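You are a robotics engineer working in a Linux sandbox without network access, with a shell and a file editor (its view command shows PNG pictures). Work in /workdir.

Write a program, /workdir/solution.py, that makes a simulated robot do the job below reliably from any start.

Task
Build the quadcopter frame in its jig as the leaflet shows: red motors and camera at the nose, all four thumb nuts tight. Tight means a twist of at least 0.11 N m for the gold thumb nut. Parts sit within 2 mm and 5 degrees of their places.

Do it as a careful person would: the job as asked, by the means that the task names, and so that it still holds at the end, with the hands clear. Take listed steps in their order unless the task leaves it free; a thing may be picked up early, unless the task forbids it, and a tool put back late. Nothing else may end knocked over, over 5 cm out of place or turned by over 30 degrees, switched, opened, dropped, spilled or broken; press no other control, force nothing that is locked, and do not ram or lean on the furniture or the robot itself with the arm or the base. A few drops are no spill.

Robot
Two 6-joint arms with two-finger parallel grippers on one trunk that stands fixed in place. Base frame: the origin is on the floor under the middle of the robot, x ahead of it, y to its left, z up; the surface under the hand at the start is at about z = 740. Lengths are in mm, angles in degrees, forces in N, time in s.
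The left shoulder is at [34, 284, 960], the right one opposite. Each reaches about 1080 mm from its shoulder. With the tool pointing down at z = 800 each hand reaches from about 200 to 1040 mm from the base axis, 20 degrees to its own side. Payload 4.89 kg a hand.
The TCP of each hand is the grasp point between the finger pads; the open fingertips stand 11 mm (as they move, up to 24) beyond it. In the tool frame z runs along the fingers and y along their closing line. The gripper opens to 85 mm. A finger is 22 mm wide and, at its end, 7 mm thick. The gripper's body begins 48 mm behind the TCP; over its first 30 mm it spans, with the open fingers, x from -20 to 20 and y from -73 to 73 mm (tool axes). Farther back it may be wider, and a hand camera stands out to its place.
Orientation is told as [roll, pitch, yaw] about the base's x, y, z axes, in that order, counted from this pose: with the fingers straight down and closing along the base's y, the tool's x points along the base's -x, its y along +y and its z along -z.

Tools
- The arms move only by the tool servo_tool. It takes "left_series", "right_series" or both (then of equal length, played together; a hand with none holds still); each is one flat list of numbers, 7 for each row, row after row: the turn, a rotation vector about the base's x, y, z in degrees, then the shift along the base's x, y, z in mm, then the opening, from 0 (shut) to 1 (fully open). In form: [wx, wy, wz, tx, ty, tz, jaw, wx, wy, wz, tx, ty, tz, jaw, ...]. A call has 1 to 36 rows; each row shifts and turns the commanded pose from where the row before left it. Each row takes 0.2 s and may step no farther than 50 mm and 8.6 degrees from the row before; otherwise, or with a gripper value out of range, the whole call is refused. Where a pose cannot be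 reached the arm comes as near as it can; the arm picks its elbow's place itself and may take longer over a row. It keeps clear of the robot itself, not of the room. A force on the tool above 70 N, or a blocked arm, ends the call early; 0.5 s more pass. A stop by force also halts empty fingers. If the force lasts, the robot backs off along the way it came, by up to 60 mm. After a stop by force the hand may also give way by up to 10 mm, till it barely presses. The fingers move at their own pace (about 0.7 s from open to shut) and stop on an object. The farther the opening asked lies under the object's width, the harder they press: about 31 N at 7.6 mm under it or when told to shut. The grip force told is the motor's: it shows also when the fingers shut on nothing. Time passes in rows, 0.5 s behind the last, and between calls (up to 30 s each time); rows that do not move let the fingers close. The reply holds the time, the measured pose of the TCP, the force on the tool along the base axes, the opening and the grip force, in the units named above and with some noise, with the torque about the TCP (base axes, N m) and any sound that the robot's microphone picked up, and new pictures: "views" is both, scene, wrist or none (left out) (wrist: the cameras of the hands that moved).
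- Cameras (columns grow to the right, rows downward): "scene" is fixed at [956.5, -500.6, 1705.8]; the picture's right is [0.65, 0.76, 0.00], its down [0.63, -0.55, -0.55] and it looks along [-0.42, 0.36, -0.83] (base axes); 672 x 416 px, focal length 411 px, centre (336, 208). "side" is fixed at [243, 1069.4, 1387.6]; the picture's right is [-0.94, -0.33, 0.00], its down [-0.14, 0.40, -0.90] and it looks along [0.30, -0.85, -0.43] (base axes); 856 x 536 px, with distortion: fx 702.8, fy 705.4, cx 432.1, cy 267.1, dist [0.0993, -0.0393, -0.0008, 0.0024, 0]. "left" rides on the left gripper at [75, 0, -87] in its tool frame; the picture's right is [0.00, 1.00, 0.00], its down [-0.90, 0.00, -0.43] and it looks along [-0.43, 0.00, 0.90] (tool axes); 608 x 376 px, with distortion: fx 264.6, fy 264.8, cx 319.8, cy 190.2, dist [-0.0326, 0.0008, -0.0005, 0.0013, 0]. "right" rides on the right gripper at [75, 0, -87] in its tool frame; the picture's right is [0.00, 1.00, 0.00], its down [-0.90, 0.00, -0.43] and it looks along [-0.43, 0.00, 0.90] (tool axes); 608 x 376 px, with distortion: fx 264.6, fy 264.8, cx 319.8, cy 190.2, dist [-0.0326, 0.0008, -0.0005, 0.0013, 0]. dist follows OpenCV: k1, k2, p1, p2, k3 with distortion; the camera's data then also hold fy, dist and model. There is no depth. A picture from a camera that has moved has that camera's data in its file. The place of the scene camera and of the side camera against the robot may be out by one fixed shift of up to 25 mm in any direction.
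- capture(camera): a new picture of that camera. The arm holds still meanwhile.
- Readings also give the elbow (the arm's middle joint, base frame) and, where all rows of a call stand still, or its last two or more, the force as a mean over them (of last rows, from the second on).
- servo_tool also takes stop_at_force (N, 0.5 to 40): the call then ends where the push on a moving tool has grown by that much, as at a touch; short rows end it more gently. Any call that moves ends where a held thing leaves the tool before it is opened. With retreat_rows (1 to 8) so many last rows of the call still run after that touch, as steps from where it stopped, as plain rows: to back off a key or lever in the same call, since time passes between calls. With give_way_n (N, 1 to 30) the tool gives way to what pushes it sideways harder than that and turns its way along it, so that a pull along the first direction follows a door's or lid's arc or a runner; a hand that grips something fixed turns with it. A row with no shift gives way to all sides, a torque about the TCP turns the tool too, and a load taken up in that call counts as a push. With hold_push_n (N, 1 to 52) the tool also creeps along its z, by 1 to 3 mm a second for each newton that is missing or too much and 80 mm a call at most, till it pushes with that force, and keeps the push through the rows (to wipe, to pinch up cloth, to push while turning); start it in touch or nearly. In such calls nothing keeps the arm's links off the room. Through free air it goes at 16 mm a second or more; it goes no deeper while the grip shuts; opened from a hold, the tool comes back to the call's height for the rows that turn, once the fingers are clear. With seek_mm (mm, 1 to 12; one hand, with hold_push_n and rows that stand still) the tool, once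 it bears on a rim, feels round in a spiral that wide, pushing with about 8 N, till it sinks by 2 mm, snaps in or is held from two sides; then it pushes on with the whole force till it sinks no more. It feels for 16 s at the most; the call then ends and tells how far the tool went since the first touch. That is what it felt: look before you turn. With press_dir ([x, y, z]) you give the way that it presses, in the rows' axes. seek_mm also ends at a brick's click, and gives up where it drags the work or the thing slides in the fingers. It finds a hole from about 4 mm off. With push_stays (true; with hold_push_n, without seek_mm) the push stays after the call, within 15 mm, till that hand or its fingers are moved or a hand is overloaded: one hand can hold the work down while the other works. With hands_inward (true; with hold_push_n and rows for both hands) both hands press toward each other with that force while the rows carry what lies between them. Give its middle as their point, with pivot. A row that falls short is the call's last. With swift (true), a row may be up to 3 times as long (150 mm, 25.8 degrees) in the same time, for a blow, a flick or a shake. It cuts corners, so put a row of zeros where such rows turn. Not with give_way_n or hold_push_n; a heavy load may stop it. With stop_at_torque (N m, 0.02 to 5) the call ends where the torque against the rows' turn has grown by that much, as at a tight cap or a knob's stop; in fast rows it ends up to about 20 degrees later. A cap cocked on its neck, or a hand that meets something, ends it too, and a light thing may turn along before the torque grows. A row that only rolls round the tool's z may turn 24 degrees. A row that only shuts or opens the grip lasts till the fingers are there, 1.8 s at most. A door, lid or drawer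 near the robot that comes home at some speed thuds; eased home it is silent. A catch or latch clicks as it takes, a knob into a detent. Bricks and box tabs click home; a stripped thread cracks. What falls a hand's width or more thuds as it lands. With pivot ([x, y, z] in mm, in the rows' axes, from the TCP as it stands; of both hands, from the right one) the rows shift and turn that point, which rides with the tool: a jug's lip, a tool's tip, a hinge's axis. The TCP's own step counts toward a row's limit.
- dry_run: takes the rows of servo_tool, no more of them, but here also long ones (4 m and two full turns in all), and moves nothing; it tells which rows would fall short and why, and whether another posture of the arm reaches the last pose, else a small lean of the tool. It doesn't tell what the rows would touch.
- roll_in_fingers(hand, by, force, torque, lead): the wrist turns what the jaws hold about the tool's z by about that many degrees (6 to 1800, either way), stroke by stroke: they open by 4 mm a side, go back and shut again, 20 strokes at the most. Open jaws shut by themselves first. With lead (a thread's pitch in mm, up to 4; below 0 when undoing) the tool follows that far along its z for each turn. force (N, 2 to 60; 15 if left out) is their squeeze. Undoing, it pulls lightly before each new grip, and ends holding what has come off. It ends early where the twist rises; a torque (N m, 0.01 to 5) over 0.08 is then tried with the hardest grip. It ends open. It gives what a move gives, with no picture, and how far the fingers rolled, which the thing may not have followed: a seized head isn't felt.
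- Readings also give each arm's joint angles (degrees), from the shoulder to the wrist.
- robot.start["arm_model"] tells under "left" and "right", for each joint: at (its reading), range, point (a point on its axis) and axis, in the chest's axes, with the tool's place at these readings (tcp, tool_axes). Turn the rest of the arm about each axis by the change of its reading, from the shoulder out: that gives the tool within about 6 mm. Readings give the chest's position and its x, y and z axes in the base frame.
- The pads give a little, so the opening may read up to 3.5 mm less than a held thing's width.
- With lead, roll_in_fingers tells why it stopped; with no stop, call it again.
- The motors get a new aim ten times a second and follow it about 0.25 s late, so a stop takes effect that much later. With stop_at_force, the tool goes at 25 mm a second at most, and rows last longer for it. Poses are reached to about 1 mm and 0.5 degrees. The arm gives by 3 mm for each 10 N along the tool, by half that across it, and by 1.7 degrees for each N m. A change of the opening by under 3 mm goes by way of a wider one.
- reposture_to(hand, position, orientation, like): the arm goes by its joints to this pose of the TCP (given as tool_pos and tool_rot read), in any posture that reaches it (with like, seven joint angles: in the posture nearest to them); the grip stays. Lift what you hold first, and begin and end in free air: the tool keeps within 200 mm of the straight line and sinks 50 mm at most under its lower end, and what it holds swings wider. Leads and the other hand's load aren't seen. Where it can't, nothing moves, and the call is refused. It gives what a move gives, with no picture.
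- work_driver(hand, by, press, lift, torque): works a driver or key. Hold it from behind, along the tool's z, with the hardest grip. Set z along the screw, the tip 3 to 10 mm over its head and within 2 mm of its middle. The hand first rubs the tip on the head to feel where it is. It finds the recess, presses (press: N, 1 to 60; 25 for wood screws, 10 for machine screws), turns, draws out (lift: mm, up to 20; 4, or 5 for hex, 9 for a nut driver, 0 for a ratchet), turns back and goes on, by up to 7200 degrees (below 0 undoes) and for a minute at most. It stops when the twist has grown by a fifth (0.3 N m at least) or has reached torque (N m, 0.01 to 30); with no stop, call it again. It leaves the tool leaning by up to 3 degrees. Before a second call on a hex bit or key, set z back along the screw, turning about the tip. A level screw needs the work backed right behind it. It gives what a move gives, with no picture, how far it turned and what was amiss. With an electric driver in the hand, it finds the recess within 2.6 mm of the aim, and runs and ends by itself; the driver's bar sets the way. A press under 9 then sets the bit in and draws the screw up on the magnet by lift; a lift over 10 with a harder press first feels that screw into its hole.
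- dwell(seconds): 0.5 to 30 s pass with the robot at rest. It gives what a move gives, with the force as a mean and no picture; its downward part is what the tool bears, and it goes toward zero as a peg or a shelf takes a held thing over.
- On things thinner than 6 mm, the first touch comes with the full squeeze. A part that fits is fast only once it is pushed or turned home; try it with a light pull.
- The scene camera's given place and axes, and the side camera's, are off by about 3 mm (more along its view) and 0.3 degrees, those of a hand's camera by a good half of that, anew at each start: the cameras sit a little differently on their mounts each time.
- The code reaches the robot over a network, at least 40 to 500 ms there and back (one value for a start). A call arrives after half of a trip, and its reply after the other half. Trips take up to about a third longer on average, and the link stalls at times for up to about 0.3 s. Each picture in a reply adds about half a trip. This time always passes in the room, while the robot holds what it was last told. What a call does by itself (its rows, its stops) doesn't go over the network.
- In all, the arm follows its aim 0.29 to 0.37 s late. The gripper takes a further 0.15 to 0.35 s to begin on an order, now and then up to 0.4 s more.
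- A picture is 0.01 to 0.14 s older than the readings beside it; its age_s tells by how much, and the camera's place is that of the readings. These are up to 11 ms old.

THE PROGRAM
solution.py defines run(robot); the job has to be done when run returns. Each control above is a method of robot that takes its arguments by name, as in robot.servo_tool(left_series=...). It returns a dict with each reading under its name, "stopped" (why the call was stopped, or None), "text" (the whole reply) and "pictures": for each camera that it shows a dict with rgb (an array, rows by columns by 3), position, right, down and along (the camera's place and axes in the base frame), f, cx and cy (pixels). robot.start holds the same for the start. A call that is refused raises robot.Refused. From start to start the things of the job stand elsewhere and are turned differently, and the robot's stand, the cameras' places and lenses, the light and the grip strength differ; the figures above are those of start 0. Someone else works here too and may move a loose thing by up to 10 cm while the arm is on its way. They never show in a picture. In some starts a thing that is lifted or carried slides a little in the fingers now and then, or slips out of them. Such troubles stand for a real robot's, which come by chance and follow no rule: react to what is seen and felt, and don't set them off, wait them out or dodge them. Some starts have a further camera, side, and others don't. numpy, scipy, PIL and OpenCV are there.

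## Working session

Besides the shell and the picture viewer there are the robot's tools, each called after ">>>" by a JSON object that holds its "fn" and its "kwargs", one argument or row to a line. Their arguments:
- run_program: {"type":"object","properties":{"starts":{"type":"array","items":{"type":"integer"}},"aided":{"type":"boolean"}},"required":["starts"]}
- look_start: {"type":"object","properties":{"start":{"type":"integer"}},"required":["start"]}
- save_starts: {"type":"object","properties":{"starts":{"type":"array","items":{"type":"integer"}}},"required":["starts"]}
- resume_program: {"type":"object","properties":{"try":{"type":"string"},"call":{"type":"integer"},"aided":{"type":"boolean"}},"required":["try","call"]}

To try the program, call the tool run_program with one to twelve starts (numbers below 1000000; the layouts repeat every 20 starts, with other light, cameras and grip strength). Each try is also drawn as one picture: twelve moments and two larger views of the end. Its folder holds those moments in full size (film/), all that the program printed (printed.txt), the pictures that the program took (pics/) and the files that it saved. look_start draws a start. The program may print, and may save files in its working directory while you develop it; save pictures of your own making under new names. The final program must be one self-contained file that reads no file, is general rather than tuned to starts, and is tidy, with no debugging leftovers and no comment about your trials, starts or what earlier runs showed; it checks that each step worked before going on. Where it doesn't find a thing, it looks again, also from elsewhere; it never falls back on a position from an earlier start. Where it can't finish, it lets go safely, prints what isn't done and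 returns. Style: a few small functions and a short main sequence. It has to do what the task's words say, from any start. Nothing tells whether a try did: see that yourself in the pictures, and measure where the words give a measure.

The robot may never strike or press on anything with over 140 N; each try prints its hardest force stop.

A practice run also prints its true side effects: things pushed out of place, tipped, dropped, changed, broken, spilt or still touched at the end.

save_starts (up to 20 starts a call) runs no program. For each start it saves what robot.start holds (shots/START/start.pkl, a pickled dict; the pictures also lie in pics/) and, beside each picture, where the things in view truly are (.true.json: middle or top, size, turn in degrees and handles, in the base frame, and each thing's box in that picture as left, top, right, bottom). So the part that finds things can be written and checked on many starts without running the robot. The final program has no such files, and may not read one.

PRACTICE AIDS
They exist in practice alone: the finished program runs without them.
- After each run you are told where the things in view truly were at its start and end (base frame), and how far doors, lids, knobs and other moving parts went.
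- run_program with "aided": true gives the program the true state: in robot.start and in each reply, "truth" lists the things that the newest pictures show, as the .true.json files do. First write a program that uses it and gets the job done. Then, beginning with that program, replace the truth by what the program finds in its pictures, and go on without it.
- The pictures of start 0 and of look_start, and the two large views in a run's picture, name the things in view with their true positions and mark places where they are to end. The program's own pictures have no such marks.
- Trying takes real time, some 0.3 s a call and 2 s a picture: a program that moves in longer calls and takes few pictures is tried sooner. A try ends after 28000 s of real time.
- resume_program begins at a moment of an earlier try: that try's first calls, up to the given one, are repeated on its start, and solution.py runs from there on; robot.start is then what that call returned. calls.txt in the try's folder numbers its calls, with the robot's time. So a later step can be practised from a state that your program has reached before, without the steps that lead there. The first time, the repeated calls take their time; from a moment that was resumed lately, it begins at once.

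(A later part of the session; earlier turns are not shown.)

>>> {"fn": "resume_program", "kwargs": {
  "try": "033_start81",
  "call": 474
}}

```text
start 81: the program ran to its end; ended at 1095 s after 9 calls; force stops 0; side effects: none; picture: runs/036_start81/film.png
truly, at the start (base frame, mm): red motor arm middle [676.0, 121.0, 760.0], turned -8.0 degrees; red motor arm middle [743.0, -360.0, 760.0], turned -2.0 degrees; blue motor arm middle [698.0, -259.0, 760.0], turned -7.0 degrees; blue motor arm middle [582.0, 306.0, 760.0], turned -79.0 degrees; flight stack plate middle [695.0, 406.0, 751.0], turned -96.0 degrees; green camera mount middle [665.0, 191.0, 753.0], turned -166.0 degrees; orange tail mount middle [547.0, -513.0, 753.0], turned -65.0 degrees; top deck middle [711.0, -433.0, 756.0], turned -92.0 degrees; gold thumb nut middle [834.0, 342.0, 746.0], turned 114.0 degrees; gold thumb nut middle [733.0, 256.0, 746.0], turned -127.0 degrees; gold thumb nut middle [906.0, -218.0, 746.0], turned 126.0 degrees; gold thumb nut middle [854.0, -327.0, 746.0], turned 134.0 degrees; bottom plate middle [678.0, -60.0, 783.0], turned -90.0 degrees; plate rest middle [711.0, -433.0, 747.0], turned -92.0 degrees
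truly, at the end (base frame, mm): red motor arm middle [600.0, 8.0, 783.0], turned 130.0 degrees; red motor arm middle [599.0, -126.0, 783.0], turned -132.0 degrees; blue motor arm middle [757.0, -127.0, 783.0], turned -49.0 degrees; blue motor arm middle [756.0, 8.0, 783.0], turned 50.0 degrees; flight stack plate middle [679.0, -60.0, 780.0], turned -90.0 degrees; green camera mount middle [629.0, -60.0, 784.0], turned -90.0 degrees; orange tail mount middle [728.0, -60.0, 784.0], turned -91.0 degrees; top deck middle [679.0, -61.0, 800.0], turned -90.0 degrees; gold thumb nut middle [834.0, 342.0, 746.0], turned 114.0 degrees; gold thumb nut middle [906.0, -218.0, 746.0], turned 126.0 degrees; gold thumb nut middle [854.0, -327.0, 746.0], turned 134.0 degrees; bottom plate middle [678.0, -60.0, 783.0], turned -90.0 degrees; leaflet middle [1008.0, 58.0, 873.0], turned -82.0 degrees; plate rest middle [712.0, -433.0, 747.0], turned -92.0 degrees
70 [678.4, -68.3, 835.1] 70.8 0.1 None
70 [678.4, -68.3, 835.1] 70.8 0.0 None
70 [677.0, -60.5, 804.8] 70.8 0.1 None
39 [677.0, -60.4, 805.0] 53.6 30.1 None
39 [677.0, -60.4, 804.9] 53.6 29.6 None
65 [677.0, -60.5, 804.9] 65.7 0.0 None
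0 [677.0, -60.4, 805.1] 53.7 29.6 None
0 [677.0, -60.4, 805.1] 53.7 29.7 None
70 [677.0, -60.5, 805.1] 70.6 0.0 None
```

```bash
cd /workdir && cp final_c.py solution.py
```

```text
(no output)
```

>>> {"fn": "run_program", "kwargs": {
  "starts": [84,86,87,88,91,92,94,95,99,101]
}}

```text
start 84: the program ran to its end; ended at 2495 s after 807 calls; force stops 0; side effects: none; picture: runs/037_start84/film.png
truly, at the start (base frame, mm): red motor arm middle [677.0, 97.0, 760.0], turned -171.0 degrees; red motor arm middle [635.0, -594.0, 760.0], turned 149.0 degrees; blue motor arm middle [682.0, -356.0, 760.0], turned 128.0 degrees; blue motor arm middle [709.0, 175.0, 760.0], turned 2.0 degrees; flight stack plate middle [663.0, 278.0, 751.0], turned -144.0 degrees; green camera mount middle [975.0, 240.0, 753.0], turned 97.0 degrees; orange tail mount middle [845.0, -410.0, 753.0], turned -10.0 degrees; top deck middle [645.0, -483.0, 756.0], turned -91.0 degrees; gold thumb nut middle [775.0, 348.0, 746.0], turned 125.0 degrees; gold thumb nut middle [826.0, 103.0, 746.0], turned 104.0 degrees; gold thumb nut middle [770.0, -394.0, 746.0], turned -83.0 degrees; gold thumb nut middle [994.0, -486.0, 746.0], turned 174.0 degrees; plate rest middle [645.0, -483.0, 747.0], turned -91.0 degrees; bottom plate middle [728.0, -110.0, 783.0], turned -90.0 degrees
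truly, at the end (base frame, mm): red motor arm middle [650.0, -43.0, 783.0], turned 131.0 degrees; red motor arm middle [650.0, -178.0, 783.0], turned -130.0 degrees; blue motor arm middle [806.0, -178.0, 783.0], turned -50.0 degrees; blue motor arm middle [806.0, -42.0, 783.0], turned 50.0 degrees; flight stack plate middle [728.0, -110.0, 780.0], turned -90.0 degrees; green camera mount middle [679.0, -110.0, 784.0], turned -90.0 degrees; orange tail mount middle [778.0, -110.0, 784.0], turned -90.0 degrees; top deck middle [728.0, -110.0, 799.0], turned -90.0 degrees; gold thumb nut middle [766.0, -90.0, 806.0], turned 75.0 degrees; gold thumb nut middle [690.0, -90.0, 806.0], turned 77.0 degrees; gold thumb nut middle [766.0, -130.0, 806.0], turned -76.0 degrees; gold thumb nut middle [690.0, -130.0, 806.0], turned 175.0 degrees; plate rest middle [645.0, -483.0, 747.0], turned -91.0 degrees
Trying again: the blue motor arm is not where it was seen.
Trying again: the blue motor arm did not slide down to its seat.
Trying again: the camera mount has slid in the fingers.
A part fell: the right hand was stopped: stopped in row 9 (right hand): the held thing left the tool; the commanded pose is now the measured one.
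The frame is built and its four thumb nuts are tight.

start 86: the program ran to its end; ended at 1948 s after 558 calls; force stops 0; side effects: none; picture: runs/037_start86/film.png
truly, at the start (base frame, mm): red motor arm middle [655.0, 133.0, 760.0], turned 5.0 degrees; red motor arm middle [505.0, -343.0, 760.0], turned -31.0 degrees; blue motor arm middle [746.0, -318.0, 760.0], turned -94.0 degrees; blue motor arm middle [456.0, 132.0, 760.0], turned -94.0 degrees; flight stack plate middle [655.0, 227.0, 751.0], turned -144.0 degrees; green camera mount middle [676.0, 49.0, 753.0], turned 43.0 degrees; orange tail mount middle [622.0, -288.0, 753.0], turned -110.0 degrees; top deck middle [467.0, -473.0, 756.0], turned -97.0 degrees; gold thumb nut middle [657.0, 316.0, 746.0], turned -8.0 degrees; gold thumb nut middle [733.0, 287.0, 746.0], turned 112.0 degrees; gold thumb nut middle [563.0, -499.0, 746.0], turned 140.0 degrees; gold thumb nut middle [641.0, -579.0, 746.0], turned 138.0 degrees; bottom plate middle [578.0, -110.0, 783.0], turned -90.0 degrees; leaflet middle [911.0, -37.0, 873.0], turned -88.0 degrees; plate rest middle [467.0, -473.0, 747.0], turned -97.0 degrees
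truly, at the end (base frame, mm): red motor arm middle [500.0, -43.0, 783.0], turned 130.0 degrees; red motor arm middle [500.0, -177.0, 783.0], turned -130.0 degrees; blue motor arm middle [655.0, -178.0, 783.0], turned -50.0 degrees; blue motor arm middle [656.0, -43.0, 783.0], turned 50.0 degrees; flight stack plate middle [578.0, -110.0, 780.0], turned -91.0 degrees; green camera mount middle [529.0, -109.0, 784.0], turned -91.0 degrees; orange tail mount middle [628.0, -110.0, 784.0], turned -90.0 degrees; top deck middle [578.0, -110.0, 799.0], turned -91.0 degrees; gold thumb nut middle [616.0, -90.0, 806.0], turned -68.0 degrees; gold thumb nut middle [540.0, -90.0, 806.0], turned 66.0 degrees; gold thumb nut middle [616.0, -130.0, 806.0], turned 174.0 degrees; gold thumb nut middle [540.0, -130.0, 806.0], turned 155.0 degrees; plate rest middle [467.0, -473.0, 747.0], turned -97.0 degrees
The frame is built and its four thumb nuts are tight.

start 87: the program ran to its end; ended at 2265 s after 731 calls; force stops 0; side effects: none; picture: runs/037_start87/film.png
truly, at the start (base frame, mm): red motor arm middle [570.0, 53.0, 760.0], turned -4.0 degrees; red motor arm middle [558.0, -421.0, 760.0], turned -9.0 degrees; blue motor arm middle [581.0, -320.0, 760.0], turned -3.0 degrees; blue motor arm middle [502.0, 153.0, 760.0], turned -18.0 degrees; flight stack plate middle [809.0, 208.0, 751.0], turned 65.0 degrees; green camera mount middle [700.0, 120.0, 753.0], turned 85.0 degrees; orange tail mount middle [753.0, -502.0, 753.0], turned -170.0 degrees; top deck middle [531.0, -537.0, 756.0], turned -104.0 degrees; gold thumb nut middle [611.0, 273.0, 746.0], turned 103.0 degrees; gold thumb nut middle [616.0, 113.0, 746.0], turned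 168.0 degrees; gold thumb nut middle [747.0, -374.0, 746.0], turned -124.0 degrees; gold thumb nut middle [628.0, -526.0, 746.0], turned -92.0 degrees; plate rest middle [531.0, -537.0, 747.0], turned -104.0 degrees; bottom plate middle [578.0, -160.0, 783.0], turned -90.0 degrees
truly, at the end (base frame, mm): red motor arm middle [500.0, -92.0, 783.0], turned 130.0 degrees; red motor arm middle [500.0, -227.0, 783.0], turned -130.0 degrees; blue motor arm middle [655.0, -227.0, 783.0], turned -50.0 degrees; blue motor arm middle [656.0, -93.0, 783.0], turned 50.0 degrees; flight stack plate middle [578.0, -160.0, 780.0], turned 89.0 degrees; green camera mount middle [529.0, -159.0, 784.0], turned -90.0 degrees; orange tail mount middle [628.0, -160.0, 784.0], turned -90.0 degrees; top deck middle [578.0, -160.0, 799.0], turned -90.0 degrees; gold thumb nut middle [616.0, -140.0, 806.0], turned 54.0 degrees; gold thumb nut middle [540.0, -139.0, 806.0], turned 122.0 degrees; gold thumb nut middle [540.0, -179.0, 806.0], turned -133.0 degrees; gold thumb nut middle [616.0, -180.0, 806.0], turned -73.0 degrees; plate rest middle [531.0, -537.0, 747.0], turned -104.0 degrees
Trying again: the red motor arm is not where it was seen.
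Trying again: the right hand was stopped: stopped in row 15 (right hand): the held thing left the tool; the commanded pose is now the measured one.
Trying again: the left hand was stopped: stopped in row 8 (left hand): the held thing left the tool; the commanded pose is now the measured one.
The frame is built and its four thumb nuts are tight.

start 88: the program ran to its end; ended at 2541 s after 1004 calls; force stops 0; side effects: none; picture: runs/037_start88/film.png
truly, at the start (base frame, mm): red motor arm middle [709.0, 93.0, 760.0], turned -162.0 degrees; red motor arm middle [652.0, -392.0, 760.0], turned 10.0 degrees; blue motor arm middle [687.0, -304.0, 760.0], turned -15.0 degrees; blue motor arm middle [641.0, 198.0, 760.0], turned -21.0 degrees; flight stack plate middle [625.0, 308.0, 751.0], turned 105.0 degrees; green camera mount middle [739.0, 308.0, 753.0], turned 162.0 degrees; orange tail mount middle [1030.0, -378.0, 753.0], turned -64.0 degrees; top deck middle [758.0, -496.0, 756.0], turned -109.0 degrees; gold thumb nut middle [774.0, 225.0, 746.0], turned 36.0 degrees; gold thumb nut middle [892.0, 115.0, 746.0], turned -106.0 degrees; gold thumb nut middle [970.0, -392.0, 746.0], turned 7.0 degrees; gold thumb nut middle [796.0, -423.0, 746.0], turned 79.0 degrees; bottom plate middle [728.0, -110.0, 783.0], turned -90.0 degrees
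truly, at the end (base frame, mm): red motor arm middle [649.0, -43.0, 783.0], turned 131.0 degrees; red motor arm middle [650.0, -178.0, 783.0], turned -129.0 degrees; blue motor arm middle [806.0, -177.0, 783.0], turned -49.0 degrees; blue motor arm middle [805.0, -43.0, 783.0], turned 50.0 degrees; flight stack plate middle [728.0, -110.0, 780.0], turned 90.0 degrees; green camera mount middle [679.0, -110.0, 784.0], turned -90.0 degrees; orange tail mount middle [777.0, -110.0, 784.0], turned -90.0 degrees; top deck middle [728.0, -110.0, 799.0], turned -90.0 degrees; gold thumb nut middle [766.0, -90.0, 806.0], turned -17.0 degrees; gold thumb nut middle [690.0, -90.0, 806.0], turned -139.0 degrees; gold thumb nut middle [690.0, -130.0, 806.0], turned -124.0 degrees; gold thumb nut middle [766.0, -130.0, 806.0], turned 88.0 degrees
Trying again: the right hand was stopped: stopped in row 11 (right hand): the held thing left the tool; the commanded pose is now the measured one.
Trying again: the thumb nut is not where it was seen.
Trying again: the right hand was stopped: stopped in row 11 (right hand): the held thing left the tool; the commanded pose is now the measured one.
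The frame is built and its four thumb nuts are tight.

start 91: the program ran to its end; ended at 1942 s after 627 calls; force stops 0; side effects: none; picture: runs/037_start91/film.png
truly, at the start (base frame, mm): red motor arm middle [588.0, 180.0, 760.0], turned -148.0 degrees; red motor arm middle [652.0, -295.0, 760.0], turned -5.0 degrees; blue motor arm middle [640.0, -209.0, 760.0], turned 1.0 degrees; blue motor arm middle [606.0, 286.0, 760.0], turned 6.0 degrees; flight stack plate middle [585.0, 385.0, 751.0], turned -143.0 degrees; green camera mount middle [744.0, 360.0, 753.0], turned -128.0 degrees; orange tail mount middle [826.0, -206.0, 753.0], turned -117.0 degrees; top deck middle [715.0, -398.0, 756.0], turned -73.0 degrees; gold thumb nut middle [859.0, 440.0, 746.0], turned 89.0 degrees; gold thumb nut middle [817.0, 165.0, 746.0], turned 100.0 degrees; gold thumb nut middle [766.0, -312.0, 746.0], turned -68.0 degrees; gold thumb nut middle [639.0, -489.0, 746.0], turned 132.0 degrees; bottom plate middle [678.0, -10.0, 783.0], turned -90.0 degrees; plate rest middle [715.0, -398.0, 747.0], turned -73.0 degrees
truly, at the end (base frame, mm): red motor arm middle [600.0, 57.0, 783.0], turned 130.0 degrees; red motor arm middle [600.0, -78.0, 783.0], turned -130.0 degrees; blue motor arm middle [755.0, -77.0, 783.0], turned -50.0 degrees; blue motor arm middle [756.0, 57.0, 783.0], turned 50.0 degrees; flight stack plate middle [677.0, -10.0, 780.0], turned -90.0 degrees; green camera mount middle [629.0, -10.0, 784.0], turned -90.0 degrees; orange tail mount middle [727.0, -10.0, 784.0], turned -90.0 degrees; top deck middle [677.0, -10.0, 799.0], turned -90.0 degrees; gold thumb nut middle [716.0, 10.0, 806.0], turned 37.0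 degrees; gold thumb nut middle [640.0, 10.0, 806.0], turned -12.0 degrees; gold thumb nut middle [716.0, -30.0, 806.0], turned -99.0 degrees; gold thumb nut middle [640.0, -30.0, 806.0], turned 152.0 degrees
Trying again: the blue motor arm is not where it was seen.
The frame is built and its four thumb nuts are tight.

start 92: the program ran to its end; ended at 2195 s after 658 calls; force stops 0; side effects: none; picture: runs/037_start92/film.png
truly, at the start (base frame, mm): red motor arm middle [595.0, 73.0, 760.0], turned -115.0 degrees; red motor arm middle [519.0, -447.0, 760.0], turned 168.0 degrees; blue motor arm middle [537.0, -355.0, 760.0], turned 2.0 degrees; blue motor arm middle [550.0, 216.0, 760.0], turned 38.0 degrees; flight stack plate middle [466.0, 73.0, 751.0], turned -165.0 degrees; green camera mount middle [826.0, 36.0, 753.0], turned -155.0 degrees; orange tail mount middle [731.0, -344.0, 753.0], turned -67.0 degrees; top deck middle [536.0, -535.0, 756.0], turned -96.0 degrees; gold thumb nut middle [752.0, 33.0, 746.0], turned 55.0 degrees; gold thumb nut middle [686.0, 194.0, 746.0], turned -143.0 degrees; gold thumb nut middle [682.0, -541.0, 746.0], turned -106.0 degrees; gold thumb nut middle [665.0, -434.0, 746.0], turned 128.0 degrees; leaflet middle [916.0, -227.0, 873.0], turned -85.0 degrees; bottom plate middle [578.0, -160.0, 783.0], turned -90.0 degrees; plate rest middle [536.0, -535.0, 747.0], turned -96.0 degrees; pen pot middle [1003.0, 250.0, 789.0], turned -90.0 degrees
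truly, at the end (base frame, mm): red motor arm middle [500.0, -92.0, 783.0], turned 130.0 degrees; red motor arm middle [500.0, -227.0, 783.0], turned -130.0 degrees; blue motor arm middle [655.0, -227.0, 783.0], turned -50.0 degrees; blue motor arm middle [655.0, -92.0, 783.0], turned 50.0 degrees; flight stack plate middle [577.0, -160.0, 780.0], turned -90.0 degrees; green camera mount middle [529.0, -160.0, 784.0], turned -90.0 degrees; orange tail mount middle [627.0, -160.0, 784.0], turned -90.0 degrees; top deck middle [577.0, -160.0, 799.0], turned -90.0 degrees; gold thumb nut middle [540.0, -140.0, 806.0], turned 6.0 degrees; gold thumb nut middle [616.0, -140.0, 806.0], turned 172.0 degrees; gold thumb nut middle [540.0, -180.0, 806.0], turned -113.0 degrees; gold thumb nut middle [616.0, -180.0, 806.0], turned 145.0 degrees; plate rest middle [536.0, -535.0, 747.0], turned -96.0 degrees
The frame is built and its four thumb nuts are tight.

start 94: the program ran to its end; ended at 2071 s after 627 calls; force stops 0; side effects: none; picture: runs/037_start94/film.png
truly, at the start (base frame, mm): red motor arm middle [825.0, 214.0, 760.0], turned 101.0 degrees; red motor arm middle [747.0, -578.0, 760.0], turned 9.0 degrees; blue motor arm middle [542.0, -396.0, 760.0], turned -108.0 degrees; blue motor arm middle [506.0, 178.0, 760.0], turned 71.0 degrees; flight stack plate middle [670.0, 236.0, 751.0], turned -157.0 degrees; green camera mount middle [557.0, 56.0, 753.0], turned -153.0 degrees; orange tail mount middle [700.0, -491.0, 753.0], turned -122.0 degrees; top deck middle [560.0, -553.0, 756.0], turned -90.0 degrees; gold thumb nut middle [746.0, 167.0, 746.0], turned 175.0 degrees; gold thumb nut middle [585.0, 153.0, 746.0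], turned 81.0 degrees; gold thumb nut middle [670.0, -424.0, 746.0], turned 24.0 degrees; gold thumb nut middle [785.0, -515.0, 746.0], turned 73.0 degrees; bottom plate middle [628.0, -160.0, 783.0], turned -90.0 degrees; leaflet middle [893.0, -123.0, 873.0], turned -86.0 degrees; plate rest middle [560.0, -553.0, 747.0], turned -90.0 degrees
truly, at the end (base frame, mm): red motor arm middle [550.0, -93.0, 783.0], turned 130.0 degrees; red motor arm middle [550.0, -227.0, 783.0], turned -130.0 degrees; blue motor arm middle [706.0, -228.0, 783.0], turned -50.0 degrees; blue motor arm middle [706.0, -92.0, 783.0], turned 50.0 degrees; flight stack plate middle [628.0, -160.0, 780.0], turned -90.0 degrees; green camera mount middle [579.0, -160.0, 784.0], turned -90.0 degrees; orange tail mount middle [678.0, -160.0, 784.0], turned -90.0 degrees; top deck middle [628.0, -160.0, 799.0], turned -90.0 degrees; gold thumb nut middle [590.0, -140.0, 806.0], turned 115.0 degrees; gold thumb nut middle [666.0, -140.0, 806.0], turned 34.0 degrees; gold thumb nut middle [666.0, -180.0, 806.0], turned 43.0 degrees; gold thumb nut middle [590.0, -180.0, 806.0], turned 25.0 degrees; plate rest middle [560.0, -553.0, 747.0], turned -90.0 degrees
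The frame is built and its four thumb nuts are tight.

start 95: the program ran to its end; ended at 2632 s after 875 calls; force stops 0; side effects: none; picture: runs/037_start95/film.png
truly, at the start (base frame, mm): red motor arm middle [715.0, 202.0, 760.0], turned 6.0 degrees; red motor arm middle [536.0, -300.0, 760.0], turned 6.0 degrees; blue motor arm middle [704.0, -255.0, 760.0], turned -10.0 degrees; blue motor arm middle [531.0, 172.0, 760.0], turned 5.0 degrees; flight stack plate middle [705.0, 448.0, 751.0], turned -49.0 degrees; green camera mount middle [565.0, 340.0, 753.0], turned -11.0 degrees; orange tail mount middle [845.0, -469.0, 753.0], turned 154.0 degrees; top deck middle [570.0, -399.0, 756.0], turned -78.0 degrees; gold thumb nut middle [700.0, 304.0, 746.0], turned -27.0 degrees; gold thumb nut middle [715.0, 256.0, 746.0], turned -81.0 degrees; gold thumb nut middle [771.0, -343.0, 746.0], turned 21.0 degrees; gold thumb nut middle [741.0, -383.0, 746.0], turned 44.0 degrees; plate rest middle [570.0, -399.0, 747.0], turned -78.0 degrees; bottom plate middle [628.0, -10.0, 783.0], turned -90.0 degrees
truly, at the end (base frame, mm): red motor arm middle [551.0, 57.0, 783.0], turned 130.0 degrees; red motor arm middle [550.0, -77.0, 783.0], turned -130.0 degrees; blue motor arm middle [706.0, -78.0, 783.0], turned -50.0 degrees; blue motor arm middle [706.0, 57.0, 783.0], turned 50.0 degrees; flight stack plate middle [628.0, -10.0, 780.0], turned -90.0 degrees; green camera mount middle [579.0, -10.0, 784.0], turned -90.0 degrees; orange tail mount middle [678.0, -10.0, 784.0], turned -90.0 degrees; top deck middle [628.0, -10.0, 799.0], turned -90.0 degrees; gold thumb nut middle [666.0, 10.0, 806.0], turned -40.0 degrees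; gold thumb nut middle [590.0, 10.0, 806.0], turned 162.0 degrees; gold thumb nut middle [590.0, -30.0, 806.0], turned -30.0 degrees; gold thumb nut middle [666.0, -30.0, 806.0], turned 7.0 degrees; plate rest middle [570.0, -399.0, 747.0], turned -78.0 degrees
Trying again: the blue motor arm did not slide down to its seat.
Trying again: the blue motor arm did not slide down to its seat.
Trying again: the flight stack has slid in the fingers.
Trying again: the tail mount was not gripped as meant.
Trying again: the left hand was stopped: stopped in row 15 (left hand): the held thing left the tool; the commanded pose is now the measured one.
The frame is built and its four thumb nuts are tight.

start 99: the program ran to its end; ended at 2174 s after 686 calls; force stops 0; side effects: none; picture: runs/037_start99/film.png
truly, at the start (base frame, mm): red motor arm middle [608.0, 189.0, 760.0], turned -166.0 degrees; red motor arm middle [621.0, -291.0, 760.0], turned -6.0 degrees; blue motor arm middle [622.0, -212.0, 760.0], turned 1.0 degrees; blue motor arm middle [653.0, 265.0, 760.0], turned 0.0 degrees; flight stack plate middle [578.0, 352.0, 751.0], turned 166.0 degrees; green camera mount middle [863.0, 372.0, 753.0], turned 2.0 degrees; orange tail mount middle [778.0, -465.0, 753.0], turned -129.0 degrees; top deck middle [574.0, -386.0, 756.0], turned -109.0 degrees; gold thumb nut middle [969.0, 205.0, 746.0], turned -112.0 degrees; gold thumb nut middle [840.0, 305.0, 746.0], turned -58.0 degrees; gold thumb nut middle [752.0, -229.0, 746.0], turned -2.0 degrees; gold thumb nut middle [704.0, -434.0, 746.0], turned 93.0 degrees; plate rest middle [574.0, -386.0, 747.0], turned -109.0 degrees; bottom plate middle [678.0, -10.0, 783.0], turned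 -90.0 degrees; leaflet middle [998.0, -118.0, 873.0], turned -96.0 degrees
truly, at the end (base frame, mm): red motor arm middle [601.0, 57.0, 783.0], turned 129.0 degrees; red motor arm middle [600.0, -78.0, 783.0], turned -130.0 degrees; blue motor arm middle [756.0, -78.0, 783.0], turned -50.0 degrees; blue motor arm middle [756.0, 57.0, 783.0], turned 50.0 degrees; flight stack plate middle [678.0, -10.0, 780.0], turned 90.0 degrees; green camera mount middle [629.0, -10.0, 784.0], turned -90.0 degrees; orange tail mount middle [728.0, -10.0, 784.0], turned -90.0 degrees; top deck middle [678.0, -10.0, 799.0], turned -90.0 degrees; gold thumb nut middle [640.0, 10.0, 806.0], turned 155.0 degrees; gold thumb nut middle [716.0, 10.0, 806.0], turned -90.0 degrees; gold thumb nut middle [640.0, -30.0, 806.0], turned -21.0 degrees; gold thumb nut middle [716.0, -30.0, 806.0], turned 111.0 degrees; plate rest middle [574.0, -386.0, 747.0], turned -109.0 degrees
Trying again: the thumb nut is not where it was seen.
The frame is built and its four thumb nuts are tight.

start 101: the program ran to its end; ended at 2268 s after 850 calls; force stops 0; side effects: none; picture: runs/037_start101/film.png
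truly, at the start (base frame, mm): red motor arm middle [676.0, 121.0, 760.0], turned -8.0 degrees; red motor arm middle [743.0, -360.0, 760.0], turned -2.0 degrees; blue motor arm middle [698.0, -259.0, 760.0], turned -7.0 degrees; blue motor arm middle [582.0, 306.0, 760.0], turned -79.0 degrees; flight stack plate middle [695.0, 406.0, 751.0], turned -96.0 degrees; green camera mount middle [665.0, 191.0, 753.0], turned -166.0 degrees; orange tail mount middle [547.0, -513.0, 753.0], turned -65.0 degrees; top deck middle [711.0, -433.0, 756.0], turned -92.0 degrees; gold thumb nut middle [834.0, 342.0, 746.0], turned 114.0 degrees; gold thumb nut middle [733.0, 256.0, 746.0], turned -127.0 degrees; gold thumb nut middle [906.0, -218.0, 746.0], turned 126.0 degrees; gold thumb nut middle [854.0, -327.0, 746.0], turned 134.0 degrees; bottom plate middle [678.0, -60.0, 783.0], turned -90.0 degrees; plate rest middle [711.0, -433.0, 747.0], turned -92.0 degrees
truly, at the end (base frame, mm): red motor arm middle [600.0, 7.0, 783.0], turned 130.0 degrees; red motor arm middle [600.0, -128.0, 783.0], turned -130.0 degrees; blue motor arm middle [757.0, -127.0, 783.0], turned -49.0 degrees; blue motor arm middle [756.0, 7.0, 783.0], turned 50.0 degrees; flight stack plate middle [678.0, -61.0, 780.0], turned -90.0 degrees; green camera mount middle [630.0, -61.0, 784.0], turned -90.0 degrees; orange tail mount middle [728.0, -61.0, 784.0], turned -90.0 degrees; top deck middle [678.0, -61.0, 799.0], turned -90.0 degrees; gold thumb nut middle [640.0, -40.0, 806.0], turned 68.0 degrees; gold thumb nut middle [716.0, -41.0, 806.0], turned 175.0 degrees; gold thumb nut middle [640.0, -80.0, 806.0], turned 105.0 degrees; gold thumb nut middle [716.0, -81.0, 806.0], turned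 137.0 degrees; plate rest middle [711.0, -433.0, 747.0], turned -92.0 degrees
The frame is built and its four thumb nuts are tight.
```

```bash
cd /workdir && cmp solution.py final_c.py && echo same
```

```text
same
```

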